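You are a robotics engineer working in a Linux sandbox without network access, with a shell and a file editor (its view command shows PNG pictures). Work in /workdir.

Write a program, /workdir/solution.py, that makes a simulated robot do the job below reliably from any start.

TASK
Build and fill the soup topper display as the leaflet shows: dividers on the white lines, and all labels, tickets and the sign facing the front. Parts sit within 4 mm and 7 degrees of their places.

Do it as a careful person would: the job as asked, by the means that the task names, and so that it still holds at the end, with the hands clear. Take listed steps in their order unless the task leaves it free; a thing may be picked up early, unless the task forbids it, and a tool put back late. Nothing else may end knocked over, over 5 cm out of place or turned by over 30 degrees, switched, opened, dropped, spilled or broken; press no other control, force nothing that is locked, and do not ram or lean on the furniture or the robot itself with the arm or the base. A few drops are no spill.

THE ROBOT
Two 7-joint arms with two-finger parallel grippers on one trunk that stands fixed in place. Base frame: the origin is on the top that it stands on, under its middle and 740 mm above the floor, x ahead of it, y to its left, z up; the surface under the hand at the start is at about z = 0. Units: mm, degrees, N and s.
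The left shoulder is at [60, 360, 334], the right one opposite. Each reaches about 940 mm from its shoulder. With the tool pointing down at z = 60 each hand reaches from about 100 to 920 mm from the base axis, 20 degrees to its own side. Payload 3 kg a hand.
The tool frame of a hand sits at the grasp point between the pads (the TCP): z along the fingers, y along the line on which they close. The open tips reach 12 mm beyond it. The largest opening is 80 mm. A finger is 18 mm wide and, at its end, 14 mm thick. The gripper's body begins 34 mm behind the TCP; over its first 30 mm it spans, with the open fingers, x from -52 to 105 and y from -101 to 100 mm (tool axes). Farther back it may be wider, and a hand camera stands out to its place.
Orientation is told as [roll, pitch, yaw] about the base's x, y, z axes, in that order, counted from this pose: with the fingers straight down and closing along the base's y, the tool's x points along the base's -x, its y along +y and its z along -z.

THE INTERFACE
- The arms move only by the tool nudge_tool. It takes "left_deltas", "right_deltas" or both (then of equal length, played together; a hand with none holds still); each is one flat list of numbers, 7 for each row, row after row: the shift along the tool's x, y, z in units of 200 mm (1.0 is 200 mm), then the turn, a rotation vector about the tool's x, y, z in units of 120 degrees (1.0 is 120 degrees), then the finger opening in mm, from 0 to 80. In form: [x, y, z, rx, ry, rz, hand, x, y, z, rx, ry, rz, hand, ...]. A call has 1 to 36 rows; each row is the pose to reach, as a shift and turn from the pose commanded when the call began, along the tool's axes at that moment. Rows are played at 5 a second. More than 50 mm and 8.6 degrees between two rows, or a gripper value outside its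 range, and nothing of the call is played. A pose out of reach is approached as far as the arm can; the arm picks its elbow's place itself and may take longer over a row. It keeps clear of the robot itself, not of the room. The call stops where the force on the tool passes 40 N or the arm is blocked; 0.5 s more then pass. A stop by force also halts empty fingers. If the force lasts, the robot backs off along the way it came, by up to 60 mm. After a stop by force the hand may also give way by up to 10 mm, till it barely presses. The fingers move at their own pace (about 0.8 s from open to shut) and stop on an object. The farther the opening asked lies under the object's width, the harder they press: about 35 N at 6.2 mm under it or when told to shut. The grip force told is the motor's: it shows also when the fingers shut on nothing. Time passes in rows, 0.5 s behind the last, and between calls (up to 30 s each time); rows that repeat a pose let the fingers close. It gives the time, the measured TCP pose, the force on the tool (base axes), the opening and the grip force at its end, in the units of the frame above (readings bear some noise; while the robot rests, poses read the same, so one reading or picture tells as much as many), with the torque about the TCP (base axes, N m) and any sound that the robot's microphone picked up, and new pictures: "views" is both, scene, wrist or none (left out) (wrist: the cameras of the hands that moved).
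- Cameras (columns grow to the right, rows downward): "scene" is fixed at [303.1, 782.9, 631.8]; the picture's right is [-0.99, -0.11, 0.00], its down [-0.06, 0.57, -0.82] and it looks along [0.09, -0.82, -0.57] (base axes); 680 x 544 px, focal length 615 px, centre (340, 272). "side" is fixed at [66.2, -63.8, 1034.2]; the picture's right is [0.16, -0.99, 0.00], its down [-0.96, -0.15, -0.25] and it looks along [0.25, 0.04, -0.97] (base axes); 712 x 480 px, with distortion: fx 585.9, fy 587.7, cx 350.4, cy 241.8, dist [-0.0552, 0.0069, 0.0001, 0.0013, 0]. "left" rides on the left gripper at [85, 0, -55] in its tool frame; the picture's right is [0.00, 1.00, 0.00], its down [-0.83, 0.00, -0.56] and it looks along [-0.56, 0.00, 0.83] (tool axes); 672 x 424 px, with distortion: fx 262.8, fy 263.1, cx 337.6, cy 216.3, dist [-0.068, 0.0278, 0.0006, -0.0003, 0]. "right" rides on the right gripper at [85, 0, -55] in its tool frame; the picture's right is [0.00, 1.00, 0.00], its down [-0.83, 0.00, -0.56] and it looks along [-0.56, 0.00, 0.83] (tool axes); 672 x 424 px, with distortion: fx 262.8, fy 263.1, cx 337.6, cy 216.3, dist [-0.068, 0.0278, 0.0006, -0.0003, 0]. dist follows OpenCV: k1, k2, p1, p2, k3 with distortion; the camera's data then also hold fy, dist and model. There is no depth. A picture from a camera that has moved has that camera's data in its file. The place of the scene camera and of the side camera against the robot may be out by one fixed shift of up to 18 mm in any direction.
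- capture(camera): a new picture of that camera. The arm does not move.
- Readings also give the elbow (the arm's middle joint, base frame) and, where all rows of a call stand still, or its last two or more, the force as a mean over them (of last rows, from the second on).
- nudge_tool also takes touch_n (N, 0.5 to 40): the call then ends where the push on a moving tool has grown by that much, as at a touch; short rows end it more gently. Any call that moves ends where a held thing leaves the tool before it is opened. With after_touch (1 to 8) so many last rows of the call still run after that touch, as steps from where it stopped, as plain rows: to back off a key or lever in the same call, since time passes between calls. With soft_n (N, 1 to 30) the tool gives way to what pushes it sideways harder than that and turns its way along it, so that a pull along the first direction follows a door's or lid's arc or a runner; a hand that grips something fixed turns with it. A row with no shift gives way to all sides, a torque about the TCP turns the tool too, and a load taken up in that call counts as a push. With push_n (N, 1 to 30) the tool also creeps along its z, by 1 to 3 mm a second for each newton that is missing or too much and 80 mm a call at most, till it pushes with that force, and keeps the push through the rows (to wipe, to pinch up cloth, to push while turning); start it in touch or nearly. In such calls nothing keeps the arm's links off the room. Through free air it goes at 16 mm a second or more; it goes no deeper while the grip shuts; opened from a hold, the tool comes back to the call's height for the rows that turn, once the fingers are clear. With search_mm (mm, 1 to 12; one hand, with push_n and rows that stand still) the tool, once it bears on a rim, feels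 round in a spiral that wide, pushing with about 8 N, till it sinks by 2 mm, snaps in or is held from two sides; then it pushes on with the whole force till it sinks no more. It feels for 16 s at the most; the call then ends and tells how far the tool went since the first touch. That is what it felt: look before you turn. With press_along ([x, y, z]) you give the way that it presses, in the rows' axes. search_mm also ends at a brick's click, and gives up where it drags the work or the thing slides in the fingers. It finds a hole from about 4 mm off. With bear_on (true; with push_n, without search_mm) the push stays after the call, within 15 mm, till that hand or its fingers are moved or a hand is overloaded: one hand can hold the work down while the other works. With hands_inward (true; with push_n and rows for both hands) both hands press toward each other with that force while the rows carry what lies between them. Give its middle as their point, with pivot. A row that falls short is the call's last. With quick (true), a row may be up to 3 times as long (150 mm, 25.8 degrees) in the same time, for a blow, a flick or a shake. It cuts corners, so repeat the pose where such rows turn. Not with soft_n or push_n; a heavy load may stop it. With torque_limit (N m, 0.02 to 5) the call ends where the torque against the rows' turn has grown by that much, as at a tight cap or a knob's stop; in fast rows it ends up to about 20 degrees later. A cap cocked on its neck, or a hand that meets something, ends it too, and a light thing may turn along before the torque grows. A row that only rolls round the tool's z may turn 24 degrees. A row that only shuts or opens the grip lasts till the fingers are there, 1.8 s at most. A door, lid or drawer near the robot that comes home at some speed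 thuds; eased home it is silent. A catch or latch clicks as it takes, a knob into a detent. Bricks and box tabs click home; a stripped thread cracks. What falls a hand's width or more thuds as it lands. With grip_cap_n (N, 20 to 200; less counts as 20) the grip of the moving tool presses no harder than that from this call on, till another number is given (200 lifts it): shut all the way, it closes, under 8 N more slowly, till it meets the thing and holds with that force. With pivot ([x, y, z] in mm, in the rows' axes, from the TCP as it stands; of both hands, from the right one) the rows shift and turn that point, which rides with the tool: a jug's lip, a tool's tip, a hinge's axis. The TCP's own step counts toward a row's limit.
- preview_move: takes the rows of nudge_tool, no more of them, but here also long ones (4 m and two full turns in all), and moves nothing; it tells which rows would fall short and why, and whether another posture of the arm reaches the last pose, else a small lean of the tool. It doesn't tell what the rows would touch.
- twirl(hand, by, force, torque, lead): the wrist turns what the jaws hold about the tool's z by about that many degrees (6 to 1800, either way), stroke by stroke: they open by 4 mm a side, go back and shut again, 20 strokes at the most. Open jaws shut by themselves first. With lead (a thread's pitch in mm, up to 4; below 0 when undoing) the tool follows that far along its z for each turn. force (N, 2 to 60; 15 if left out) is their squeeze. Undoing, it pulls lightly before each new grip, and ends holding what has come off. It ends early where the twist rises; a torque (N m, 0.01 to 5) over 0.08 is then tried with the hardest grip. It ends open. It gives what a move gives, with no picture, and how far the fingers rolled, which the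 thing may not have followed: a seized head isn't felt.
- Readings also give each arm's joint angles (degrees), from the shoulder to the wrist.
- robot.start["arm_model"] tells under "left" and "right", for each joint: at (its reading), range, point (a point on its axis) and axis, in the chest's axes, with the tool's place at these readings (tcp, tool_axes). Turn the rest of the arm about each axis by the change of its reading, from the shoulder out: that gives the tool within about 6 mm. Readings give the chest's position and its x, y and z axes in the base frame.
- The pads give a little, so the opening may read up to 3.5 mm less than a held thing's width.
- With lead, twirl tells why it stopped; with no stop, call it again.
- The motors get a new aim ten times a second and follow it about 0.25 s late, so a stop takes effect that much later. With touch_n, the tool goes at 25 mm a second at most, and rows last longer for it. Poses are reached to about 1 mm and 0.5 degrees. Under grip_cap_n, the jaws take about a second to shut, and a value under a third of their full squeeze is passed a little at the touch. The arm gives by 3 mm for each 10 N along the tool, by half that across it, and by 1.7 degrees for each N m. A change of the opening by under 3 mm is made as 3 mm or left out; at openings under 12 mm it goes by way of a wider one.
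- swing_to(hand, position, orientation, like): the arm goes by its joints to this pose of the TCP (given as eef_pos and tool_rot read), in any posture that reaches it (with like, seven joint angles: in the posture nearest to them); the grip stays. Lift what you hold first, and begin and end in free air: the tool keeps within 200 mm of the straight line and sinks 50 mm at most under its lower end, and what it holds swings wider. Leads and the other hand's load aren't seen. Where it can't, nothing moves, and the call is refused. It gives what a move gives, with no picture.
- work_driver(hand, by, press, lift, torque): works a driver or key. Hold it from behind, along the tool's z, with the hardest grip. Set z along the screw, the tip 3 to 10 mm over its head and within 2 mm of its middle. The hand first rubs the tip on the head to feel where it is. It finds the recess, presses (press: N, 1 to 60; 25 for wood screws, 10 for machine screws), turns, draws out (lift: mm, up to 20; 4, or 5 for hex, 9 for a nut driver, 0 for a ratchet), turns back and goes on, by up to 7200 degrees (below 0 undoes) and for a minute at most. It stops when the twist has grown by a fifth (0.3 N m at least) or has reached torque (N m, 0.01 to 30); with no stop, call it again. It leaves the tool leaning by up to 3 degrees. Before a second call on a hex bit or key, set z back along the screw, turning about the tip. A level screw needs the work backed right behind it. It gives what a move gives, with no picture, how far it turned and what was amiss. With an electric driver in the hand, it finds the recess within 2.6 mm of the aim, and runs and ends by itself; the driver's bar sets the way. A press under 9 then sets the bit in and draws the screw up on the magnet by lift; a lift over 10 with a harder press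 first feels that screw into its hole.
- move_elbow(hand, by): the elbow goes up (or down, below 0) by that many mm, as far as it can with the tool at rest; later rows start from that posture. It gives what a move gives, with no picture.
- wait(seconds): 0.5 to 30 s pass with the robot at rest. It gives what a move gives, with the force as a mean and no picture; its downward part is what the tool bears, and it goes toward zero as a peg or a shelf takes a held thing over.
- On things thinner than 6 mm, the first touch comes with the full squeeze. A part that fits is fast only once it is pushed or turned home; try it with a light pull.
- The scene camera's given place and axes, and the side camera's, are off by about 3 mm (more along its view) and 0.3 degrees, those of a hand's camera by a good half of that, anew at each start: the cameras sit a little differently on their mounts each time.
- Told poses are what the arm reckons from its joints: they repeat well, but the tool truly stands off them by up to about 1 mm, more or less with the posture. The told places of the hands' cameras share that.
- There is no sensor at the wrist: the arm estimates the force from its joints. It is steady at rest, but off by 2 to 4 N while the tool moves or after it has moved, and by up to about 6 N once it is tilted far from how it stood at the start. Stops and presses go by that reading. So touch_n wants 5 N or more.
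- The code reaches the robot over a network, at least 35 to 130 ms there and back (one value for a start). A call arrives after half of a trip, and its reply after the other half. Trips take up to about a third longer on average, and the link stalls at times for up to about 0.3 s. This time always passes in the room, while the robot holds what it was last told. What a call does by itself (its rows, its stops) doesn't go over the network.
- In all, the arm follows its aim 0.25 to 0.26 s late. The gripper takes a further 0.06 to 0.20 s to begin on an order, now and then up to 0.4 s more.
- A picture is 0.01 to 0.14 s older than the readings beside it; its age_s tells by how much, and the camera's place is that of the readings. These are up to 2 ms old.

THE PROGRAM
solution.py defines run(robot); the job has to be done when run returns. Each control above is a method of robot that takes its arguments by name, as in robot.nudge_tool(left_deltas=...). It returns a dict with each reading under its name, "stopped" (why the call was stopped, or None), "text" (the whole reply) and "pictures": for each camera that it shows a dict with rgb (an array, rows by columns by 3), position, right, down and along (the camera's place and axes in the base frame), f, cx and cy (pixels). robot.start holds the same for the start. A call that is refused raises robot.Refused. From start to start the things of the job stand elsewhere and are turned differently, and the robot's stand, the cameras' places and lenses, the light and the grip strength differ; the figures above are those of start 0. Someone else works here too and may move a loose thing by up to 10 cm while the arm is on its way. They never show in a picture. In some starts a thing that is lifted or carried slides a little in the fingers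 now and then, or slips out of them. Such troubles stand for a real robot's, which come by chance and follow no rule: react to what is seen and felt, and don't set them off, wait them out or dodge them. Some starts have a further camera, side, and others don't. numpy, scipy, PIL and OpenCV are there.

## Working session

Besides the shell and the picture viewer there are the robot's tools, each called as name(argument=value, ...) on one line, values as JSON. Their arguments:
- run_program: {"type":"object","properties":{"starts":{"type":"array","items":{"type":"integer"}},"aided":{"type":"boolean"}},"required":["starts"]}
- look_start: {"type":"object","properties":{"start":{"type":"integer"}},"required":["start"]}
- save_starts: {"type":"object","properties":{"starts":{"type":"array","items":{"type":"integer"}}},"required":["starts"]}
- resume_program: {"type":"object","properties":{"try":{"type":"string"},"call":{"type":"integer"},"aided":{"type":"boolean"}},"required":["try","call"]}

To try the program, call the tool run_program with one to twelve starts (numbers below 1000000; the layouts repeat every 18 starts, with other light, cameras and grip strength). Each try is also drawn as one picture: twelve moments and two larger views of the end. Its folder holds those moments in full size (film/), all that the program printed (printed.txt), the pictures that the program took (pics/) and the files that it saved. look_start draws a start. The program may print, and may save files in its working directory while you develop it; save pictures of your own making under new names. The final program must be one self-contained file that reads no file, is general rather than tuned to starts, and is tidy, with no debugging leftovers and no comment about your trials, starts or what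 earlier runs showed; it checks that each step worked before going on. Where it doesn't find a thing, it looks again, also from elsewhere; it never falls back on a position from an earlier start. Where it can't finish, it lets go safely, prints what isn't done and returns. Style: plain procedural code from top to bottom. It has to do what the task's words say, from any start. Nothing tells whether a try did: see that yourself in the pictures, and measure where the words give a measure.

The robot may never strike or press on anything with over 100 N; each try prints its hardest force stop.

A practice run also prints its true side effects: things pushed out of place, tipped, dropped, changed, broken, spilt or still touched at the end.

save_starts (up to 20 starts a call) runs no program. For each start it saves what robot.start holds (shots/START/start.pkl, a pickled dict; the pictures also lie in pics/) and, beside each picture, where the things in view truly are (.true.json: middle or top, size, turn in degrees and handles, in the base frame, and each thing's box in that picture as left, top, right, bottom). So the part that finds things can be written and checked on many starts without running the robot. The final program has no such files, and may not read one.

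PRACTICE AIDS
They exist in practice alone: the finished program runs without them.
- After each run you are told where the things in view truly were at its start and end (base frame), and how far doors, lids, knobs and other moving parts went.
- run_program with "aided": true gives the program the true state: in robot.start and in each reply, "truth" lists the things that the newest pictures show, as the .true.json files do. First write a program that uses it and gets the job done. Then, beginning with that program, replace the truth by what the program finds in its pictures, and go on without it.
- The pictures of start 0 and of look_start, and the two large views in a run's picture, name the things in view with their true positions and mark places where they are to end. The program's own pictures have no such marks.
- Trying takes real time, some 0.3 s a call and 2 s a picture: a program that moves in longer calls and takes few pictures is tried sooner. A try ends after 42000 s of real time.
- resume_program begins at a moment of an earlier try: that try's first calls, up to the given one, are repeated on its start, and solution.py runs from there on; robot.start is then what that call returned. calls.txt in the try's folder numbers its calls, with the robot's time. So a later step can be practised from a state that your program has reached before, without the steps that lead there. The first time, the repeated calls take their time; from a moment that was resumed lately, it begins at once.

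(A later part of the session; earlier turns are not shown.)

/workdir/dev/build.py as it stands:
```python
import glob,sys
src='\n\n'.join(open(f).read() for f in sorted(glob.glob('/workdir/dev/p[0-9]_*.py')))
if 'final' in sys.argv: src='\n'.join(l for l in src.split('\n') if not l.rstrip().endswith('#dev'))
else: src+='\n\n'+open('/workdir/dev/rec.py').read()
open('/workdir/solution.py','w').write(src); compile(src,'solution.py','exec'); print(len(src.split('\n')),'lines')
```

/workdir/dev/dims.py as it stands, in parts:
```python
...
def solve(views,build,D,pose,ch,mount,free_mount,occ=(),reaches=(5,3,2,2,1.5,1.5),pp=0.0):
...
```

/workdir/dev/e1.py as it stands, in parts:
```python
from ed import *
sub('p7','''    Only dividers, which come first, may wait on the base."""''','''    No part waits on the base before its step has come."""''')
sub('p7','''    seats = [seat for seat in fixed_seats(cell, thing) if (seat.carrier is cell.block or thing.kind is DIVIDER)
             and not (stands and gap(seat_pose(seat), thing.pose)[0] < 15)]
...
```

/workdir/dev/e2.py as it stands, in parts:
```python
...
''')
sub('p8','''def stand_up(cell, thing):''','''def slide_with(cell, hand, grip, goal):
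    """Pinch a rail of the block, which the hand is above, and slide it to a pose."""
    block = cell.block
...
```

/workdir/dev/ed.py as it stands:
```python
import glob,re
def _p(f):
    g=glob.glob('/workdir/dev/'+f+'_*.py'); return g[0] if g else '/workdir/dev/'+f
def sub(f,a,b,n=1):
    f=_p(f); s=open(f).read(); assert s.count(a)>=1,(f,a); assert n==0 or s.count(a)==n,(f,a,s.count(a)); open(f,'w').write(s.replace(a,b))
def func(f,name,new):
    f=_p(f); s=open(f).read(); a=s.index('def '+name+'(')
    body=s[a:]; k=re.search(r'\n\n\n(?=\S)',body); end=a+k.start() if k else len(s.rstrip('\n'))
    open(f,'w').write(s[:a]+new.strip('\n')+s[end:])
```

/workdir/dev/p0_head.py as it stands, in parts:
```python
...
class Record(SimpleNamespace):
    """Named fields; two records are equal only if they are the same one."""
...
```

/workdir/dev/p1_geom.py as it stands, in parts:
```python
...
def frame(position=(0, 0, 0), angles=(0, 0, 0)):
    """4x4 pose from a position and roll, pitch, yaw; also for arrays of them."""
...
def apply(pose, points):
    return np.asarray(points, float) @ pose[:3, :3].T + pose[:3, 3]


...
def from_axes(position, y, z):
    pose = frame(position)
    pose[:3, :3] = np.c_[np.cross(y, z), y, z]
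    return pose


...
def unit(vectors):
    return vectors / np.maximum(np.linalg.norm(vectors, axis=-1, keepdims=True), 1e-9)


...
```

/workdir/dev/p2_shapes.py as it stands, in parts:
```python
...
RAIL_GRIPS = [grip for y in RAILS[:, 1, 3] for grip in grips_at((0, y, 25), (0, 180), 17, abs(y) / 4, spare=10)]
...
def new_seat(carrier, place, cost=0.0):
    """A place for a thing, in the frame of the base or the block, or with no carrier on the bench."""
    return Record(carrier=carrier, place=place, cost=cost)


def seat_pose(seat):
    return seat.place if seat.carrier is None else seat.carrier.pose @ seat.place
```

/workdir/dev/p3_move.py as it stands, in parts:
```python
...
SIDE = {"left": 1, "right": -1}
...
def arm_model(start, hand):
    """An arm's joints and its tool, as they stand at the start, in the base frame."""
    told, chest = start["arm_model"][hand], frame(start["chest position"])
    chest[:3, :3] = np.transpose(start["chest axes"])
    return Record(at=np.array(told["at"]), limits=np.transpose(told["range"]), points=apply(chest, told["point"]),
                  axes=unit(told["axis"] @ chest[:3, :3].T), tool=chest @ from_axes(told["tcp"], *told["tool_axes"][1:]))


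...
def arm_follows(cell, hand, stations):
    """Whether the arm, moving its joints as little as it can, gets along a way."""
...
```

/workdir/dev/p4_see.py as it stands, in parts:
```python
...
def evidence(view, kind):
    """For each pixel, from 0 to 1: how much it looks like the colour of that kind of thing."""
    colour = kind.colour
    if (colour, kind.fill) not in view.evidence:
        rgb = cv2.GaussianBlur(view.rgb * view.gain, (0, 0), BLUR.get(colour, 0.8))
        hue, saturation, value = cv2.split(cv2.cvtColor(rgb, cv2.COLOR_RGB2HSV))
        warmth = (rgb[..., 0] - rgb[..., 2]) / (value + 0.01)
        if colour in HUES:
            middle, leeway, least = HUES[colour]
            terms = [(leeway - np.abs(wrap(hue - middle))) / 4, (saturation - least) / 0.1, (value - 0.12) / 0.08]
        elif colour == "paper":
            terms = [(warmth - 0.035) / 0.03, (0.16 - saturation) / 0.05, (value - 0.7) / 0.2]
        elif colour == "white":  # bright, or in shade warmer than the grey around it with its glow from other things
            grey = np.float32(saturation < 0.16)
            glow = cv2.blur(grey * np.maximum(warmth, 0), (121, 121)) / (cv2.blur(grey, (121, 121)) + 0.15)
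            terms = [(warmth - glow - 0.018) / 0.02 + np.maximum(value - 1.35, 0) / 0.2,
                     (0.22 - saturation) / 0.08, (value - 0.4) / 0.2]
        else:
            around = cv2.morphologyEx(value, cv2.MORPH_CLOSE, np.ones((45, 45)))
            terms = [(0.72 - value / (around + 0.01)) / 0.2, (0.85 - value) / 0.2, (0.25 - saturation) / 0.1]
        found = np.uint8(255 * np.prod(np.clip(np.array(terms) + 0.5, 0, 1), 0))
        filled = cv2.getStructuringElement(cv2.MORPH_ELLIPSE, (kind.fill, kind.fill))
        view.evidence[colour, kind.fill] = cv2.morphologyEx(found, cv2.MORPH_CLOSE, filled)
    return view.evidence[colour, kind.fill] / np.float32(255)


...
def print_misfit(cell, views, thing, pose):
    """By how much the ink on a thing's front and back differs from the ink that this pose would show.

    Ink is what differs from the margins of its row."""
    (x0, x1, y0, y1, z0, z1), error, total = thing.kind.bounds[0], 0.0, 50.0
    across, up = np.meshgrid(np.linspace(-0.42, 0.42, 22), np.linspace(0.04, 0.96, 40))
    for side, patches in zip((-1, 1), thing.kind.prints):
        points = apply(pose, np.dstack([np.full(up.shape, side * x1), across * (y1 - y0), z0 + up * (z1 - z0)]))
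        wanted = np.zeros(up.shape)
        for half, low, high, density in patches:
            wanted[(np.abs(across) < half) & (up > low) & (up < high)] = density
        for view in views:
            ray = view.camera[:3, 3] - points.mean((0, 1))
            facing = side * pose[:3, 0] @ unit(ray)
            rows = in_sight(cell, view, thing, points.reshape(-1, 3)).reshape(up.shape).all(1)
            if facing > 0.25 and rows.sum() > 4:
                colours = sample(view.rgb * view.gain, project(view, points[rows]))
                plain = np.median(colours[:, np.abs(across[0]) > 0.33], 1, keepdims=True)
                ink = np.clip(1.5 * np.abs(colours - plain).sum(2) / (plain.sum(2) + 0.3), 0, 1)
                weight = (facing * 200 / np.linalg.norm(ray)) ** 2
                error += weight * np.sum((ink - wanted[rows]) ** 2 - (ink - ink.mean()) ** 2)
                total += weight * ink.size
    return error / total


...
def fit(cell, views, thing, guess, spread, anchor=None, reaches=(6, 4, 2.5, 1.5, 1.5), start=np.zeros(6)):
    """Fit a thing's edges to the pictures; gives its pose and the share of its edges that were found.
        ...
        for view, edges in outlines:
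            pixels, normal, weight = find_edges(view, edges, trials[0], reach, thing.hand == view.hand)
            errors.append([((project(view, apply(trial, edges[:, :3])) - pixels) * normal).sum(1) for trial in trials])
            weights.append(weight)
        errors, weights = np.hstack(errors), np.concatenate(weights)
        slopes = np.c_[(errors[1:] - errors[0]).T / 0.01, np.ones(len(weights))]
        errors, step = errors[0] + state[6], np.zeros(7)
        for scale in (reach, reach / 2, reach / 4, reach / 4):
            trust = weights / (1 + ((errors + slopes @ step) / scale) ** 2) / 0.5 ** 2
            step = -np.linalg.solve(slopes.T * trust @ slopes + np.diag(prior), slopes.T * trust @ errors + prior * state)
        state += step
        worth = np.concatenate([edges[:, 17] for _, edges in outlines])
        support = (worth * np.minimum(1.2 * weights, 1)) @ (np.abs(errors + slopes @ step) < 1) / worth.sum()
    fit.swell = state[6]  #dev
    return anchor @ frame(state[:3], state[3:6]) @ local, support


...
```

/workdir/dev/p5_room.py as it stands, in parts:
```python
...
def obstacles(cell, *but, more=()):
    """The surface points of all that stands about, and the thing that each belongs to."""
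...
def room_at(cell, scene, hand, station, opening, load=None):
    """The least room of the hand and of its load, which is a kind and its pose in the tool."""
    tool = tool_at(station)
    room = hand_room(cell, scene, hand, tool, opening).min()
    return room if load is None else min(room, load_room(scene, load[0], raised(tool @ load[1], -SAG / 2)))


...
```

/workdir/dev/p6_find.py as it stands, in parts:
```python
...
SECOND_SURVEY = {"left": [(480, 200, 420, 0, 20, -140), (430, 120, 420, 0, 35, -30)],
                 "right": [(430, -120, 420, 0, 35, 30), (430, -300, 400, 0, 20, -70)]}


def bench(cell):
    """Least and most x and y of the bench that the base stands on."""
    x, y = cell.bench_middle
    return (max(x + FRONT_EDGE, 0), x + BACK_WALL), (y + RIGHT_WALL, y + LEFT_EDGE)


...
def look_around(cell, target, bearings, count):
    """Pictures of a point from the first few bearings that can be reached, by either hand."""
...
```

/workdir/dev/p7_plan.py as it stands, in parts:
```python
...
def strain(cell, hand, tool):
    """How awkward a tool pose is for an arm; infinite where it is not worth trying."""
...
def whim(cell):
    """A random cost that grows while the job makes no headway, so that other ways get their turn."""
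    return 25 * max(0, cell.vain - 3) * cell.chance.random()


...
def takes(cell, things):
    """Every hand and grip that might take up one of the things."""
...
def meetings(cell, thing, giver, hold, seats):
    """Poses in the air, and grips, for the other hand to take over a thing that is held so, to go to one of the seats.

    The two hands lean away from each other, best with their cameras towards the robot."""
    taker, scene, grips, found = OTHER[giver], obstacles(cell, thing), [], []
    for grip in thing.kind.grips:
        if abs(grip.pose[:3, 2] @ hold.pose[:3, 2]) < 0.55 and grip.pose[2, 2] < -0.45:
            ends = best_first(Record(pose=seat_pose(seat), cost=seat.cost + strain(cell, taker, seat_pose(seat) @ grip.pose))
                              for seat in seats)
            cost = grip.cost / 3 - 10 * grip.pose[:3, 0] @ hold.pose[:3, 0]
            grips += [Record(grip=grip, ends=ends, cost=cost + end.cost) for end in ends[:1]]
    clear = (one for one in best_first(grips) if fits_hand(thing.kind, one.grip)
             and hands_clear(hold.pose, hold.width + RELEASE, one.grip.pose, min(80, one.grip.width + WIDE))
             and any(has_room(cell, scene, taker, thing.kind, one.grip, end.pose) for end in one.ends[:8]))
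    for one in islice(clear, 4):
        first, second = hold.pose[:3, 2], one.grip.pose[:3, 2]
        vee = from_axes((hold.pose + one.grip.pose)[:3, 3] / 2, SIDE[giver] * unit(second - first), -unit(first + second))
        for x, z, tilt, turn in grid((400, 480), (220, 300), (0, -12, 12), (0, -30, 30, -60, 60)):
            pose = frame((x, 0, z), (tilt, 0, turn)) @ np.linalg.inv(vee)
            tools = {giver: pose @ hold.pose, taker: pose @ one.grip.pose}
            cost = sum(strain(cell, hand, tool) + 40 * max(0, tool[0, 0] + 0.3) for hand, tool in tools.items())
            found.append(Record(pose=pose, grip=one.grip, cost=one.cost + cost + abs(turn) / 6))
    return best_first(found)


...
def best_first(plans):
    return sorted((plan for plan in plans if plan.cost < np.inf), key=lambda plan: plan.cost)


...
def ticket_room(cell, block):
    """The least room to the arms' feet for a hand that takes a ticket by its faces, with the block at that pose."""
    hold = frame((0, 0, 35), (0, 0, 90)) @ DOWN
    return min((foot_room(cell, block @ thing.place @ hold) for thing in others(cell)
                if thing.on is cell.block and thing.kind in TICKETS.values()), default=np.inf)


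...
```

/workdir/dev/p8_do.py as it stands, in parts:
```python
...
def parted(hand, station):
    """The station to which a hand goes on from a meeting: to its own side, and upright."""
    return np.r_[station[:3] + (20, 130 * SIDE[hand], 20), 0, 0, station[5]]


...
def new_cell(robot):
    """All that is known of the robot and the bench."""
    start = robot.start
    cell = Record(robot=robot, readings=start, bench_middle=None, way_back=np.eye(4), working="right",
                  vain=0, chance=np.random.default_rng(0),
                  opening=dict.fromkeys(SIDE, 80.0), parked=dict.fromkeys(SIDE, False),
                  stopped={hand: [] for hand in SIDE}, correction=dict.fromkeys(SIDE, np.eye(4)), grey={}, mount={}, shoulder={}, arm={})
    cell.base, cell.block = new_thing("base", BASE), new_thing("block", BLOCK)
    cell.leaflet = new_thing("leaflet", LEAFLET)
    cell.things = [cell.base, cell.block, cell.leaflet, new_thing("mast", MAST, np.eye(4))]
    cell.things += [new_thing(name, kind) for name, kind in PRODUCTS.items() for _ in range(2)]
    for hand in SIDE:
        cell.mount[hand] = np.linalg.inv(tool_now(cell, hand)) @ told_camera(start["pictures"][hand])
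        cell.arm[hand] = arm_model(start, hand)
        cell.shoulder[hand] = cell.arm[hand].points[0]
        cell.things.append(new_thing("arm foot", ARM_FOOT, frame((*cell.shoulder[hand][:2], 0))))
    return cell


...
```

```bash
cd /workdir && cat dev/p1_geom.py dev/p2_shapes.py; cat dev/exp_drop.py
```

```text
# ---------------------------------------------------------------- geometry

NEARLY_ONE = np.cos(np.radians(8))


def frame(position=(0, 0, 0), angles=(0, 0, 0)):
    """4x4 pose from a position and roll, pitch, yaw; also for arrays of them."""
    angles = np.asarray(angles, float)
    shape = np.broadcast_shapes(np.shape(position), angles.shape)[:-1]
    pose = np.tile(np.eye(4), (*shape, 1, 1))
    pose[..., :3, :3] = Rotation.from_euler("xyz", angles, degrees=True).as_matrix()
    pose[..., :3, 3] = position
    return pose


def apply(pose, points):
    return np.asarray(points, float) @ pose[:3, :3].T + pose[:3, 3]


def raised(pose, height):
    return frame((0, 0, height)) @ pose


def heading(pose):
    return np.degrees(np.arctan2(pose[1, 0], pose[0, 0]))


def level(pose):
    """The pose set flat on the bench."""
    return frame((*pose[:2, 3], 0), (0, 0, heading(pose)))


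def straightened(pose, least=NEARLY_ONE, axis=None):
    """The pose without a slight lean: an axis that is nearly vertical, or else the given one, becomes vertical."""
    axis = np.argmax(np.abs(pose[2, :3])) if axis is None else axis
    new = pose.copy()
    if abs(pose[2, axis]) > least:
        turn = Rotation.align_vectors([(0, 0, np.sign(pose[2, axis]))], [pose[:3, axis]])[0]
        new[:3, :3] = turn.as_matrix() @ pose[:3, :3]
    return new


def is_upright(pose):
    return pose[2, 2] > NEARLY_ONE


def from_axes(position, y, z):
    pose = frame(position)
    pose[:3, :3] = np.c_[np.cross(y, z), y, z]
    return pose


def gap(a, b):
    """Distance and angle between two poses."""
    cosine = (np.sum(a[:3, :3] * b[:3, :3]) - 1) / 2
    return float(np.linalg.norm(a[:3, 3] - b[:3, 3])), float(np.degrees(np.arccos(np.clip(cosine, -1, 1))))


def wrap(angle):
    return (angle + 180.0) % 360.0 - 180.0


def unit(vectors):
    return vectors / np.maximum(np.linalg.norm(vectors, axis=-1, keepdims=True), 1e-9)


def span(middle, width):
    return middle - width / 2, middle + width / 2


def grid(*axes):
    return np.stack(np.meshgrid(*axes, indexing="ij"), -1).reshape(-1, len(axes)).astype(float)


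def every_face(centre, normal):
    return True


def top_face(centre, normal):
    return normal[2] > 0.9


def no_face(centre, normal):
    return False


def loft(rings, lit=no_face, tint=(0, 0, 0), step=4.0):
    """A convex solid through stacked rings of corners, with sample points on its edges and faces.

    lit(centre, normal) tells which faces stand out, and tint is the mix of red, green and blue
    in which they are brighter than what lies around them. A row of edges holds a point, the
    edge's direction, the normals of its two faces, whether these are lit, the tint and a weight.
    A row of spots holds a point, its normal, its area and whether it is lit."""
    rings = np.asarray(rings, float)
    count = rings.shape[1]
    corners = rings.reshape(-1, 3)
    faces = [list(range(count))[::-1], list(range(len(corners) - count, len(corners)))]
    for k in range(0, len(corners) - count, count):
        faces += [[k + i, k + (i + 1) % count, k + count + (i + 1) % count, k + count + i] for i in range(count)]
    centres = np.array([corners[face].mean(0) for face in faces])
    normals = unit(np.array([np.cross(corners[face], corners[np.roll(face, -1)]).sum(0) for face in faces]))
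    shown = [bool(lit(centre, normal)) for centre, normal in zip(centres, normals)]
    owner = {(face[i - 1], face[i]): k for k, face in enumerate(faces) for i in range(len(face))}
    edges, spots = [], []
    for (i, j), a in owner.items():
        b = owner[(j, i)]
        if i < j:
            along = corners[j] - corners[i]
            n = max(1, int(np.linalg.norm(along) / step + 0.5))
            shares = (0.35, 0.45, 0.55, 0.65) if count == 4 and n == 1 else (np.arange(n) + 0.5) / n
            edges += [[*(corners[i] + along * share), *unit(along), *normals[a], *normals[b],
                       shown[a], shown[b], *tint, len(shares) ** -0.5] for share in shares]
    for face, centre, normal, show in zip(faces, centres, normals, shown):
        quads = [corners[face]] if len(face) == 4 else [
            np.array([centre, centre, corners[face[i - 1]], corners[face[i]]]) for i in range(len(face))]
        for a, b, c, d in quads:
            area = np.linalg.norm(np.cross(c - a, d - b)) / 2
            nu, nv = [max(1, int(np.linalg.norm(side) / (2 * step) + 0.7)) for side in (c - d, d - a)]
            spots += [[*((a + (b - a) * u) * (1 - v) + (d + (c - d) * u) * v), *normal, area / (nu * nv), show]
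                      for u in (np.arange(nu) + 0.5) / nu for v in (np.arange(nv) + 0.5) / nv]
    return Record(planes=np.c_[normals, (normals * centres).sum(1)], corners=corners,
                  edges=np.array(edges), spots=np.array(spots))


def box(xs, ys, zs, *looks, **options):
    (x0, x1), (y0, y1) = sorted(xs), sorted(ys)
    return loft([[(x0, y0, z), (x1, y0, z), (x1, y1, z), (x0, y1, z)] for z in zs], *looks, **options)


def lathe(profile, *looks, sides, **options):
    turn = np.arange(sides) * 2 * np.pi / sides
    rings = [np.c_[r * np.cos(turn), r * np.sin(turn), np.full(sides, z)] for r, z in profile]
    return loft(rings, *looks, **options)
# ---------------------------------------------------------------- the things and their places

DOWN = np.diag([-1.0, 1.0, -1.0, 1.0])  # the tool with all three angles at zero
FLIPS = frame(angles=[(0, 0, 0), (0, 0, 180), (180, 0, 0), (0, 180, 0)])

BRIGHT, DARK = (0.33, 0.33, 0.33), (-0.33, -0.33, -0.33)
TINT = {"red": (1, -0.5, -0.5), "yellow": (0, 1, -1), "green": (-1.3, 2, -0.7), "teal": (-2.5, 2.5, 0),
        "wood": (1, 0, -1), "white": (0, 0, 1), "paper": (3, 0, -2.7), "grey": (-1.5, 0, 0.9)}
HUES = {"red": (4, 13, 0.33), "yellow": (45, 10, 0.45), "green": (102, 28, 0.2), "teal": (146, 18, 0.14),
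        "wood": (27, 8, 0.2)}  # hue, its leeway, least saturation

FLOOR = 12.0  # top of the base plate
LINES = (-72.0, -36.0, 24.0, 72.0)
LANES = {"green": -54.0, "yellow": -6.0, "red": 48.0}
TICKET_X, SIGN_X, PRODUCT_X, TEETH_X = -79.0, 75.0, 21.5, 43.0

LABEL = 66.3  # how far a bottle's label reaches round to either side of its front

BLOCK_TOP = 10.0
RAILS = frame([(0, y, BLOCK_TOP) for y in (-63, -21, 21, 63)])  # where the block holds the dividers,
HOLDERS = frame([(-98, y, BLOCK_TOP) for y in (-63, 0, 63)])  # the tickets
STAND = frame((98, 0, BLOCK_TOP))  # and the sign

BACK_WALL, RIGHT_WALL, LEFT_EDGE, FRONT_EDGE = 375.0, -600.0, 600.0, -400.0  # of the bench, from the base


def grips_at(point, bearings, width, cost=0.0, spare=12.0):
    """Tool poses in a thing's frame: at one point, from the given bearings and at every pitch."""
    return [Record(pose=frame(point, (0, pitch, bearing)) @ DOWN, width=width, cost=cost, spare=spare, sink=0)
            for bearing in bearings for pitch in range(-180, 180, 10)]


def model(colour, size, solids, grips=(), pinches=(), prints=(), squeeze=200, fill=1):
    """A kind of thing. Its first solid is the one that shows its colour.

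    grips are for when it stands; pinches (a point and an axis) tell where it can be held when it has
    fallen. prints holds the ink on its front and on its back: half width, bottom and top of each
    patch as shares of the face, and how dense it is. Gaps in its colour of up to fill pixels are closed."""
    edges = np.vstack([solid.edges for solid in solids])
    spots = np.random.default_rng(0).permutation(solids[0].spots[solids[0].spots[:, 7] > 0])
    spots[:, 6] *= max(1, len(spots) / 600)
    cloud = np.vstack([edges[:, :3]] + [np.r_[solid.corners, solid.spots[:, :3]] for solid in solids])
    cloud = cloud[np.unique(cloud // 3, axis=0, return_index=True)[1]]
    bounds = np.array([np.c_[solid.corners.min(0), solid.corners.max(0)].ravel() for solid in solids])
    return Record(colour=colour, size=np.array(size, float), middle=np.array([0, 0, size[2] / 2]),
                  heart=bounds[0].reshape(3, 2).mean(1), solids=solids, bounds=bounds, cloud=cloud,
                  spots=spots[:600], edges=edges[edges[:, 12:14].any(1)],
                  grips=grips, pinches=pinches, prints=prints, squeeze=squeeze, fill=fill)


def base_model():
    solids = [box((-90, 90), (-100, 100), (0, FLOOR), every_face, DARK, step=7)]
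    solids += [box((-40, 40), span(y, 3), (FLOOR - 0.1, FLOOR), top_face, BRIGHT, step=7) for y in LINES]
    for side in (1, -1):
        solids.append(box((side * 53.3, side * 57), (-94, 94), (FLOOR, 30.5), top_face, BRIGHT, step=7))
        solids += [box((side * TEETH_X, side * 53.3), span(y, 7), (FLOOR, 27.6), top_face, BRIGHT)
                   for y in range(-90, 91, 12)]
        solids.append(box(span(SIGN_X, 14.8), span(side * 60, 16.7), (FLOOR, 40.6), top_face, BRIGHT, step=3))
        solids.append(box(span(SIGN_X, 7.1), span(side * 60, 9.2), (40.5, 40.6), top_face, DARK, step=3))
    for y in LANES.values():
        solids.append(box(span(TICKET_X, 10.9), span(y, 39.7), (FLOOR, 23.4), top_face, BRIGHT))
        solids.append(box(span(TICKET_X, 4.4), span(y, 33.3), (23.3, 23.4), top_face, DARK))
    kind = model("dark", (180, 200, FLOOR), solids, fill=11)
    x, z = np.abs(kind.edges[:, 0]), kind.edges[:, 2]
    kind.edges = kind.edges[~((x > 52) & (x < 54) & (z > 20))]  # where the teeth meet the walls
    return kind


def block_model():
    solids = [box((-115, 115), (-90, 90), (0, BLOCK_TOP), every_face, TINT["wood"], step=8)]
    solids += [box((-30, 30), span(y, 17), (BLOCK_TOP, 20)) for y in RAILS[:, 1, 3]]
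    solids += [box(span(x, 12), span(y, 41), (BLOCK_TOP, 20)) for x, y in HOLDERS[:, :2, 3]]
    solids += [box(span(STAND[0, 3], 15), span(y, 17), (BLOCK_TOP, 36)) for y in (-60, 60)]
    return model("wood", (230, 180, BLOCK_TOP), solids, fill=15)


def leaflet_model():
    rings = [[(x0, -210, z), (x1, -210, z), (x1, 210, z), (x0, 210, z)] for x0, x1, z in ((-96, 96, 0), (68, 76, 265))]
    solid = loft(rings, lambda centre, normal: normal[0] < -0.5, TINT["paper"], step=12)
    return model("paper", (192, 420, 265), [solid], fill=31)


def divider_model():
    solids = [box((-52, 52), (-2, 2), (0, 38), every_face, TINT["white"])]
    grips = [grip for x in (0, -25, 25) for grip in grips_at((x, 0, 31), (0, 180), 4, abs(x))]
    pinches = [((x, 0, 19), (0, 0, 1), 38) for x in (-34, 34, -46, 46, -20, 20, 0)]
    pinches += [((x, 0, z), (0, 1, 0), 4) for x in (0, -22, 22, -44, 44) for z in (7, 31)]
    return model("white", (104, 4, 38), solids, grips, pinches)


def ticket_model(colour):
    solid = box((-1.5, 1.5), (-16, 16), (0, 40), every_face, TINT[colour], step=2.5)
    grips = grips_at((0, 0, 35), (90, -90), 3) + grips_at((0, 0, 35), (0, 180), 32, 90, spare=8)
    pinches = [((0, 0, z), (0, 1, 0), 32) for z in (30, 12)] + [((0, 0, z), (1, 0, 0), 3) for z in (35, 5)]
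    pinches += [((0, y, 20), (1, 0, 0), 3) for y in (-11, 11)] + [((0, 0, 20), (0, 0, 1), 40)]
    words = 0.18 if colour == "yellow" else 0.4
    prints = ([(0.33, 0.36, 0.64, 0.4), (0.27, 0.74, 0.93, words)], [])
    return model(colour, (3, 32, 40), [solid], grips, pinches, prints, fill=17)


def sign_model():
    solids = [box((-3, 3), (-85, 85), (102, 146), every_face, TINT["teal"])]
    solids += [box((-3, 3), span(y, 8), (0, 102), every_face, TINT["grey"]) for y in (-60, 60)]
    grips = [grip for side in (1, -1) for grip in grips_at((0, side * 25, 134), (-90 * side,), 6, spare=24)]
    pinches = [((0, y, 124), (0, 0, 1), 44) for y in (-38, 38, 0)]
    pinches += [((0, y, z), (1, 0, 0), 6) for y, z in ((-25, 134), (25, 134), (-73, 124), (73, 124))]
    pinches += [((0, y, 75), (0, 1, 0), 8) for y in (-60, 60)]
    return model("teal", (6, 170, 146), solids, grips, pinches, ([(0.44, 0.3, 0.7, 0.5)], []), fill=13)


def carton_model(colour, width, height):
    solid = box((-20, 20), span(0, width), (0, height), lambda c, n: n[0] < 0.5, TINT[colour])
    grips = grips_at((0, 0, height - 8), (0, 180), width, spare=14)
    grips += grips_at((0, 0, height - 8), (90, -90), 40, 15, spare=14)
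    pinches = [((0, 0, z), axis, across) for z in (height - 14, height / 2, 14)
               for axis, across in (((1, 0, 0), 40), ((0, 1, 0), width))]
    front = [(0.36, 0.88, 0.94, 0.3), (0.27, 0.7, 0.81, 0.6), (0.32, 0.53, 0.65, 0.6), (0.14, 0.34, 0.45, 0.25),
             (0.2, 0.23, 0.33, 0.9)]
    back = [(0.42, 0.4, 0.95, 0.1), (0.34, 0.11, 0.29, 0.45)]
    return model(colour, (40, width, height), [solid], grips, pinches, (front, back), squeeze=20)


def bottle_model():
    def unlabelled(centre, normal):
        return not (16 < centre[2] < 63 and normal[0] < -np.cos(np.radians(LABEL)))

    profile = [(18, 0), (20, 3), (20, 16), (20, 63), (20, 70), (15.3, 82), (11, 89)]
    body = lathe(profile, unlabelled, TINT["red"], sides=38, step=5)
    cap = lathe([(12.3, 89), (12.3, 106)], every_face, DARK, sides=24)
    body.spots = body.spots[body.spots[:, 2] < 82]  # the cap hides the neck
    grips = [grip for bearing in range(-180, 180, 20)  # the label's edge shows best from a little aside
             for grip in grips_at((0, 0, 105), (bearing,), 24.6, abs(abs(bearing) - 40) / 2, spare=14)]
    turns = np.radians(np.arange(0, 180, 15))
    pinches = [((0, 0, z), (np.cos(turn), np.sin(turn), 0), across)
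               for z, across in ((97, 24.6), (55, 40), (25, 40)) for turn in turns]
    return model("red", (40, 40, 106), [body, cap], grips, pinches)


def pad_edges(opening):
    """Edges of the dark finger pads that the hand's camera sees, in the tool frame, as loft gives edges."""
    lines = (((9.2, 2, 8.8), (9.2, 7.5, 8.8)), ((9.2, 9, 7.3), (9.2, 9, -4.7)),
             ((7.2, 7.9, -6.15), (-6, 7.9, -6.15)), ((-8, 6.9, -6.15), (-8, 2, -6.15)))
    rows = []
    for side in (1, -1):
        for start, end in (np.array(lines) + (0, opening / 2, 0)) * (1, side, 1):
            rows += [[*point, *unit(start - end) * side, 1, 0, -1, 0, 0, 0, 1, 0, *DARK, 1]
                     for point in np.linspace(start, end, 6)]
    return np.array(rows)


BASE, BLOCK, LEAFLET, DIVIDER, SIGN = base_model(), block_model(), leaflet_model(), divider_model(), sign_model()
PLATE = model("dark", BASE.size, BASE.solids[:1], fill=BASE.fill)
TICKETS = {colour: ticket_model(colour) for colour in LANES}
HERB, CROUTON, BOTTLE = carton_model("green", 28, 62), carton_model("yellow", 52, 92), bottle_model()
PRODUCTS = {"herb carton": HERB, "crouton carton": CROUTON, "chili bottle": BOTTLE}
RAIL_GRIPS = [grip for y in RAILS[:, 1, 3] for grip in grips_at((0, y, 25), (0, 180), 17, abs(y) / 4, spare=10)]
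ARM_FOOT = model(None, (150, 150, 400), [lathe([(72, 0), (58, 80), (58, 400)], sides=20, step=8)])
MAST = model(None, (110, 110, 900), [lathe([(52, 0), (52, 45), (45, 105)], sides=16, step=8),
                                     box((-130, 45), (-36, 36), (50, 110), step=8),
                                     box((-90, -25), (-25, 25), (110, 900), step=12)])


def new_thing(name, kind, pose=None):
    """A thing on the bench. If the base or block carries it, on is that one and place its seat there.

    If a hand holds it, in_tool is its pose in that hand. Its pose is None while it is lost.
    misses are the tool poses at which the fingers have failed to get it, drawn_from the places of its drags."""
    return Record(name=name, kind=kind, pose=pose, last_pose=pose, on=None, place=None,
                  hand=None, in_tool=None, grip=None, views=[], misses=[], drawn_from=[])


def lose(thing):
    thing.pose, thing.on, thing.place, thing.hand, thing.views = None, None, None, None, []


def put(cell, thing, pose):
    """Note a new pose of a thing, and of all that it carries."""
    for other in cell.things:
        if other.on is thing and other.pose is not None:
            put(cell, other, pose @ np.linalg.inv(thing.last_pose) @ other.pose)
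    thing.pose = thing.last_pose = pose


def settled(kind, pose):
    """The pose let down on the bench, if it is just above it."""
    lowest = apply(pose, kind.cloud)[:, 2].min()
    return raised(pose, -lowest) if lowest < 5 else pose


def resting(kind, pose):
    """The pose moved, without a turn, to lie on the bench with its coloured part over the origin."""
    return frame((*-apply(pose, kind.heart)[:2], -apply(pose, kind.cloud)[:, 2].min())) @ pose


def flips_of(kind, pose):
    """The four poses in which a thing's coloured part takes up the same room."""
    return list(pose @ frame(kind.heart) @ FLIPS @ frame(-kind.heart))


def height_of(thing):
    return apply(thing.pose, thing.kind.middle)[2]


def others(cell, *but):
    return [thing for thing in cell.things if thing.pose is not None and thing not in but]


def is_product(thing):
    return thing.kind in PRODUCTS.values()


def new_seat(carrier, place, cost=0.0):
    """A place for a thing, in the frame of the base or the block, or with no carrier on the bench."""
    return Record(carrier=carrier, place=place, cost=cost)


def seat_pose(seat):
    return seat.place if seat.carrier is None else seat.carrier.pose @ seat.place
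# experiment: lets go of things in mid-air on purpose, to practise the recovery
P_DROP=0.3; SEED=2
_grasp=grasp; _new_cell=new_cell; _st={}
def grasp(cell,hand,thing,grip,pose):
    ok=_grasp(cell,hand,thing,grip,pose)
    g=_st['rng']; _st['fuse']=g.uniform(15,420) if ok and not hasattr(thing,'dropped') and g.random()<P_DROP else np.inf
    return ok
class _Dropper:
    def __init__(s,r,cell): s._r=r; s._c=cell
    def __getattr__(s,n): return getattr(s._r,n)
    def nudge_tool(s,**kw):
        h='left' if 'left_deltas' in kw else 'right'; t=held_by(s._c,h)
        if t is not None and len(kw)==1 and _st['fuse']<np.inf:
            rows=np.reshape(kw[h+'_deltas'],(-1,7)).copy(); d=np.cumsum(np.linalg.norm(np.diff(np.r_[np.zeros((1,3)),rows[:,:3]*200],axis=0),axis=1))
            if d[-1]>_st['fuse']:
                k=int(np.argmax(d>_st['fuse'])); rows[k:,6]=min(80,t.grip.width+14); rows=rows[:k+3]; kw={h+'_deltas':rows.ravel().tolist()}; t.dropped=1; _st['fuse']=np.inf
            else: _st['fuse']-=d[-1]
        return s._r.nudge_tool(**kw)
def new_cell(robot):
    cell=_new_cell(robot); cell.robot=_Dropper(robot,cell); _st['fuse']=np.inf
    _st['rng']=np.random.default_rng([SEED,int(robot.start['pictures']['left']['rgb'].sum())]); return cell
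```

```bash
cd /workdir && awk 'length>120 && !/#dev$/ {print FILENAME":"FNR": "$0}' dev/p[0-9]_*.py; python3 dev/build.py final; python3 -m pyflakes solution.py 2>&1 | head; python3 - <<'E'
import ast,re,collections
s=open('/workdir/solution.py').read(); t=ast.parse(s)
loads=collections.Counter(n.id for n in ast.walk(t) if isinstance(n,ast.Name) and isinstance(n.ctx,ast.Load))
top=[]
for n in t.body:
    if isinstance(n,(ast.FunctionDef,ast.ClassDef)): top.append(n.name)
    elif isinstance(n,ast.Assign): top+=[x.id for tg in n.targets for x in ast.walk(tg) if isinstance(x,ast.Name)]
    elif isinstance(n,(ast.Import,ast.ImportFrom)): top+=[a.asname or a.name for a in n.names]
print('unused',[x for x in top if not loads[x]])
import builtins
for f in t.body:
    if isinstance(f,ast.FunctionDef):
        st={n.id for n in ast.walk(f) if isinstance(n,ast.Name) and isinstance(n.ctx,ast.Store)}|{n.arg for n in ast.walk(f) if isinstance(n,ast.arg)}|{n.name for n in ast.walk(f) if isinstance(n,(ast.FunctionDef,ast.ExceptHandler)) and n.name and n is not f}
        ld={n.id for n in ast.walk(f) if isinstance(n,ast.Name) and isinstance(n.ctx,ast.Load)}
        if st-ld-{'_'}: print(f.name,'unused local',st-ld-{'_'})
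        und=ld-st-set(top)-set(dir(builtins))
        if und: print(f.name,'UNDEFINED',und)
        sh=st&set(top)
        if sh: print(f.name,'shadows',sh)
E
```

```text
dev/p3_move.py:121:                   axes=unit(told["axis"] @ chest[:3, :3].T), tool=chest @ from_axes(told["tcp"], *told["tool_axes"][1:]))
dev/p4_see.py:178:     """The places in a region (least and most x and y) where at least that share of the pixels has the thing's colour."""
dev/p4_see.py:338:             step = -np.linalg.solve(slopes.T * trust @ slopes + np.diag(prior), slopes.T * trust @ errors + prior * state)
dev/p5_room.py:59:     return Record(things=things, points=np.asfortranarray(points), owners=owners, tall=points[tall], tall_owners=owners[tall])
dev/p6_find.py:213:         views = look_around(cell, np.r_[target[:2], thing.kind.size.max() / 3], (0, 100, -100, 180, 50, -50, 140, -140), 4)
dev/p6_find.py:328:         pose, support = fit(cell, views, thing, thing.pose, (3, 3, 0.5, 1, 1, 3), frame(apply(thing.pose, thing.kind.heart)))
dev/p7_plan.py:97:     return [plan for take in takes(cell, things) for plan in best_first(plan_for(cell, take, seat) for seat in seats)[:8]]
dev/p7_plan.py:114:             ends = best_first(Record(pose=seat_pose(seat), cost=seat.cost + strain(cell, taker, seat_pose(seat) @ grip.pose))
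dev/p7_plan.py:123:         vee = from_axes((hold.pose + one.grip.pose)[:3, 3] / 2, SIDE[giver] * unit(second - first), -unit(first + second))
dev/p7_plan.py:260:         chosen += [new_seat(None, frame((*spots[best], 0), (0, 0, turn)) @ attitude, costs[best] + abs(turn) / 8 + whim(cell))
dev/p7_plan.py:277:              for carrier, places in ((cell.base, on_base), (cell.block, on_block)) for place in places for turned in (0, 1)]
dev/p7_plan.py:325:                          10 - strain(cell, hand, frame(shift) @ tool) / 3) for hand in SIDE) for tool, opening in pinches]
dev/p7_plan.py:336:     scene, cloud, heart = obstacles(cell, thing), apply(thing.pose, thing.kind.cloud), apply(thing.pose, thing.kind.heart)
dev/p7_plan.py:371:         if room > ticket_room(cell, block.pose) + 10 and all(load_room(scene, BLOCK, raised(pose, 9)) > 8 for pose in poses):
dev/p7_plan.py:382:             strain(cell, hand, pose @ grip.pose) for pose in (block.pose, goal))) for grip in RAIL_GRIPS for hand in SIDE):
dev/p8_do.py:61:     if not (way and room_at(cell, scene, taker, there, 80) > 10 and arm_follows(cell, taker, [*way, there, parted(taker, there)])):
dev/p8_do.py:427:                   stopped={hand: [] for hand in SIDE}, correction=dict.fromkeys(SIDE, np.eye(4)), grey={}, mount={}, shoulder={}, arm={})
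2466 lines
python3.13: No module named pyflakes
unused ['run']
every_face unused local {'normal', 'centre'}
top_face unused local {'centre'}
no_face unused local {'normal', 'centre'}
leaflet_model unused local {'centre'}
carton_model unused local {'c'}
evidence shadows {'around'}
print_misfit unused local {'x0'}
```

```bash
cd /workdir/dev && python3 - <<'E'
from ed import *
sub('p3','''    return Record(at=np.array(told["at"]), limits=np.transpose(told["range"]), points=apply(chest, told["point"]),
                  axes=unit(told["axis"] @ chest[:3, :3].T), tool=chest @ from_axes(told["tcp"], *told["tool_axes"][1:]))''',
'''    return Record(at=np.array(told["at"]), limits=np.transpose(told["range"]),
                  points=apply(chest, told["point"]), axes=unit(told["axis"] @ chest[:3, :3].T),
                  tool=chest @ from_axes(told["tcp"], *told["tool_axes"][1:]))''')
sub('p4',"The places in a region (least and most x and y) where at least that share of the pixels has the thing's colour.","Places in a region (least and most x and y) where at least that share of the pixels has the thing's colour.")
sub('p4','''            trust = weights / (1 + ((errors + slopes @ step) / scale) ** 2) / 0.5 ** 2
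            step = -np.linalg.solve(slopes.T * trust @ slopes + np.diag(prior), slopes.T * trust @ errors + prior * state)''',
'''            trusted = slopes.T * weights / (1 + ((errors + slopes @ step) / scale) ** 2) / 0.5 ** 2
            step = -np.linalg.solve(trusted @ slopes + np.diag(prior), trusted @ errors + prior * state)''')
sub('p4','''            around = cv2.morphologyEx(value, cv2.MORPH_CLOSE, np.ones((45, 45)))
            terms = [(0.72 - value / (around + 0.01)) / 0.2''','''            ground = cv2.morphologyEx(value, cv2.MORPH_CLOSE, np.ones((45, 45)))
            terms = [(0.72 - value / (ground + 0.01)) / 0.2''')
sub('p4','(x0, x1, y0, y1, z0, z1), error, total','(_, x1, y0, y1, z0, z1), error, total')
sub('p5','''owners=owners, tall=points[tall], tall_owners=owners[tall])''','''owners=owners,
                  tall=points[tall], tall_owners=owners[tall])''')
sub('p6','''        views = look_around(cell, np.r_[target[:2], thing.kind.size.max() / 3], (0, 100, -100, 180, 50, -50, 140, -140), 4)''',
'''        views = look_around(cell, np.r_[target[:2], thing.kind.size.max() / 3], ALL_ROUND, 4)''')
sub('p6','''(430, -300, 400, 0, 20, -70)]}
''','''(430, -300, 400, 0, 20, -70)]}
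ALL_ROUND = (0, 100, -100, 180, 50, -50, 140, -140)  # bearings to look from
''')
sub('p6','''        pose, support = fit(cell, views, thing, thing.pose, (3, 3, 0.5, 1, 1, 3), frame(apply(thing.pose, thing.kind.heart)))''',
'''        anchor = frame(apply(thing.pose, thing.kind.heart))
        pose, support = fit(cell, views, thing, thing.pose, (3, 3, 0.5, 1, 1, 3), anchor)''')
sub('p7','''    return [plan for take in takes(cell, things) for plan in best_first(''','''    return [plan for take in takes(cell, things)
            for plan in best_first(''')
sub('p7','''            ends = best_first(Record(pose=seat_pose(seat), cost=seat.cost + strain(cell, taker, seat_pose(seat) @ grip.pose))
                              for seat in seats)''','''            ends = best_first(Record(pose=pose, cost=seat.cost + strain(cell, taker, pose @ grip.pose))
                              for seat, pose in zip(seats, map(seat_pose, seats)))''')
sub('p7','''        first, second = hold.pose[:3, 2], one.grip.pose[:3, 2]
        vee = from_axes((hold.pose + one.grip.pose)[:3, 3] / 2, SIDE''','''        first, second, middle = hold.pose[:3, 2], one.grip.pose[:3, 2], (hold.pose + one.grip.pose)[:3, 3] / 2
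        vee = from_axes(middle, SIDE''')
sub('p7','''        chosen += [new_seat(None, frame((*spots[best], 0), (0, 0, turn)) @ attitude, costs[best] + abs(turn) / 8 + whim(cell))
                   for turn in range(-135, 181, 45)]''','''        for turn in range(-135, 181, 45):
            place = frame((*spots[best], 0), (0, 0, turn)) @ attitude
            chosen.append(new_seat(None, place, costs[best] + abs(turn) / 8 + whim(cell)))''')
sub('p7','''(cell.block, on_block)) for place in places for turned in (0, 1)]''','''(cell.block, on_block))
             for place in places for turned in (0, 1)]''')
sub('p7''' / 3) for hand in SIDE) for tool, opening in pinches]''',''' / 3) for hand in SIDE)
                 for tool, opening in pinches]''')
sub('p7','''    scene, cloud, heart = obstacles(cell, thing), apply(thing.pose, thing.kind.cloud), apply(thing.pose, thing.kind.heart)
    longest = np.ptp(thing.kind.solids[0].corners, axis=0)''','''    cloud, heart = apply(thing.pose, thing.kind.cloud), apply(thing.pose, thing.kind.heart)
    scene, longest = obstacles(cell, thing), np.ptp(thing.kind.solids[0].corners, axis=0)''')
sub('p7','''        room = ticket_room(cell, poses[1])
        if room > ticket_room(cell, block.pose) + 10 and all(''','''        room = ticket_room(cell, poses[1])
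        if room > present + 10 and all(''')
sub('p7','''    block, found = cell.block, []
    scene = obstacles(cell, block, *[''','''    block, present, found = cell.block, ticket_room(cell, cell.block.pose), []
    scene = obstacles(cell, block, *[''')
sub('p7','''    for one in best_first(Record(hand=hand, grip=grip, cost=grip.cost + 15 * (hand != cell.working) + sum(
            strain(cell, hand, pose @ grip.pose) for pose in (block.pose, goal))) for grip in RAIL_GRIPS for hand in SIDE):
''','''    ways = [Record(hand=hand, grip=grip) for grip in RAIL_GRIPS for hand in SIDE]
    for one in ways:
        strains = [strain(cell, one.hand, pose @ one.grip.pose) for pose in (block.pose, goal)]
        one.cost = one.grip.cost + 15 * (one.hand != cell.working) + sum(strains)
    for one in best_first(ways):
''')
sub('p8','''    if not (way and room_at(cell, scene, taker, there, 80) > 10 and arm_follows(cell, taker, [*way, there, parted(taker, there)])):
''','''    if not (way and room_at(cell, scene, taker, there, 80) > 10
            and arm_follows(cell, taker, [*way, there, parted(taker, there)])):
''')
sub('p8','''                  vain=0, chance=np.random.default_rng(0),
                  opening=dict.fromkeys(SIDE, 80.0), parked=dict.fromkeys(SIDE, False),
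                  stopped={hand: [] for hand in SIDE}, correction=dict.fromkeys(SIDE, np.eye(4)), grey={}, mount={}, shoulder={}, arm={})''',
'''                  vain=0, chance=np.random.default_rng(0), grey={}, mount={}, shoulder={}, arm={},
                  opening=dict.fromkeys(SIDE, 80.0), parked=dict.fromkeys(SIDE, False),
                  stopped={hand: [] for hand in SIDE}, correction=dict.fromkeys(SIDE, np.eye(4)))''')
sub('p8','''    """All that is known of the robot and the bench."""''','''    """All that is known of the robot and the bench.

    vain counts the rounds since a step was last done; way_back leads from the block to where it first stood."""''')
sub('p2','lambda c, n: n[0] < 0.5','lambda centre, normal: normal[0] < 0.5')
E
awk 'length>120 && !/#dev$/ {print FILENAME":"FNR": "$0}' p[0-9]_*.py; cd ..; python3 dev/build.py final
```

```text
p3_move.py:121:                   axes=unit(told["axis"] @ chest[:3, :3].T), tool=chest @ from_axes(told["tcp"], *told["tool_axes"][1:]))
p4_see.py:178:     """The places in a region (least and most x and y) where at least that share of the pixels has the thing's colour."""
p4_see.py:338:             step = -np.linalg.solve(slopes.T * trust @ slopes + np.diag(prior), slopes.T * trust @ errors + prior * state)
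p5_room.py:59:     return Record(things=things, points=np.asfortranarray(points), owners=owners, tall=points[tall], tall_owners=owners[tall])
p6_find.py:213:         views = look_around(cell, np.r_[target[:2], thing.kind.size.max() / 3], (0, 100, -100, 180, 50, -50, 140, -140), 4)
p6_find.py:328:         pose, support = fit(cell, views, thing, thing.pose, (3, 3, 0.5, 1, 1, 3), frame(apply(thing.pose, thing.kind.heart)))
p7_plan.py:97:     return [plan for take in takes(cell, things) for plan in best_first(plan_for(cell, take, seat) for seat in seats)[:8]]
p7_plan.py:114:             ends = best_first(Record(pose=seat_pose(seat), cost=seat.cost + strain(cell, taker, seat_pose(seat) @ grip.pose))
p7_plan.py:123:         vee = from_axes((hold.pose + one.grip.pose)[:3, 3] / 2, SIDE[giver] * unit(second - first), -unit(first + second))
p7_plan.py:260:         chosen += [new_seat(None, frame((*spots[best], 0), (0, 0, turn)) @ attitude, costs[best] + abs(turn) / 8 + whim(cell))
p7_plan.py:277:              for carrier, places in ((cell.base, on_base), (cell.block, on_block)) for place in places for turned in (0, 1)]
p7_plan.py:325:                          10 - strain(cell, hand, frame(shift) @ tool) / 3) for hand in SIDE) for tool, opening in pinches]
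p7_plan.py:336:     scene, cloud, heart = obstacles(cell, thing), apply(thing.pose, thing.kind.cloud), apply(thing.pose, thing.kind.heart)
p7_plan.py:371:         if room > ticket_room(cell, block.pose) + 10 and all(load_room(scene, BLOCK, raised(pose, 9)) > 8 for pose in poses):
p7_plan.py:382:             strain(cell, hand, pose @ grip.pose) for pose in (block.pose, goal))) for grip in RAIL_GRIPS for hand in SIDE):
p8_do.py:61:     if not (way and room_at(cell, scene, taker, there, 80) > 10 and arm_follows(cell, taker, [*way, there, parted(taker, there)])):
p8_do.py:427:                   stopped={hand: [] for hand in SIDE}, correction=dict.fromkeys(SIDE, np.eye(4)), grey={}, mount={}, shoulder={}, arm={})
2466 lines
    sub('p7''' / 3) for hand in SIDE) for tool, opening in pinches]''',''' / 3) for hand in SIDE)
                                    ^
SyntaxError: unmatched ')'
```

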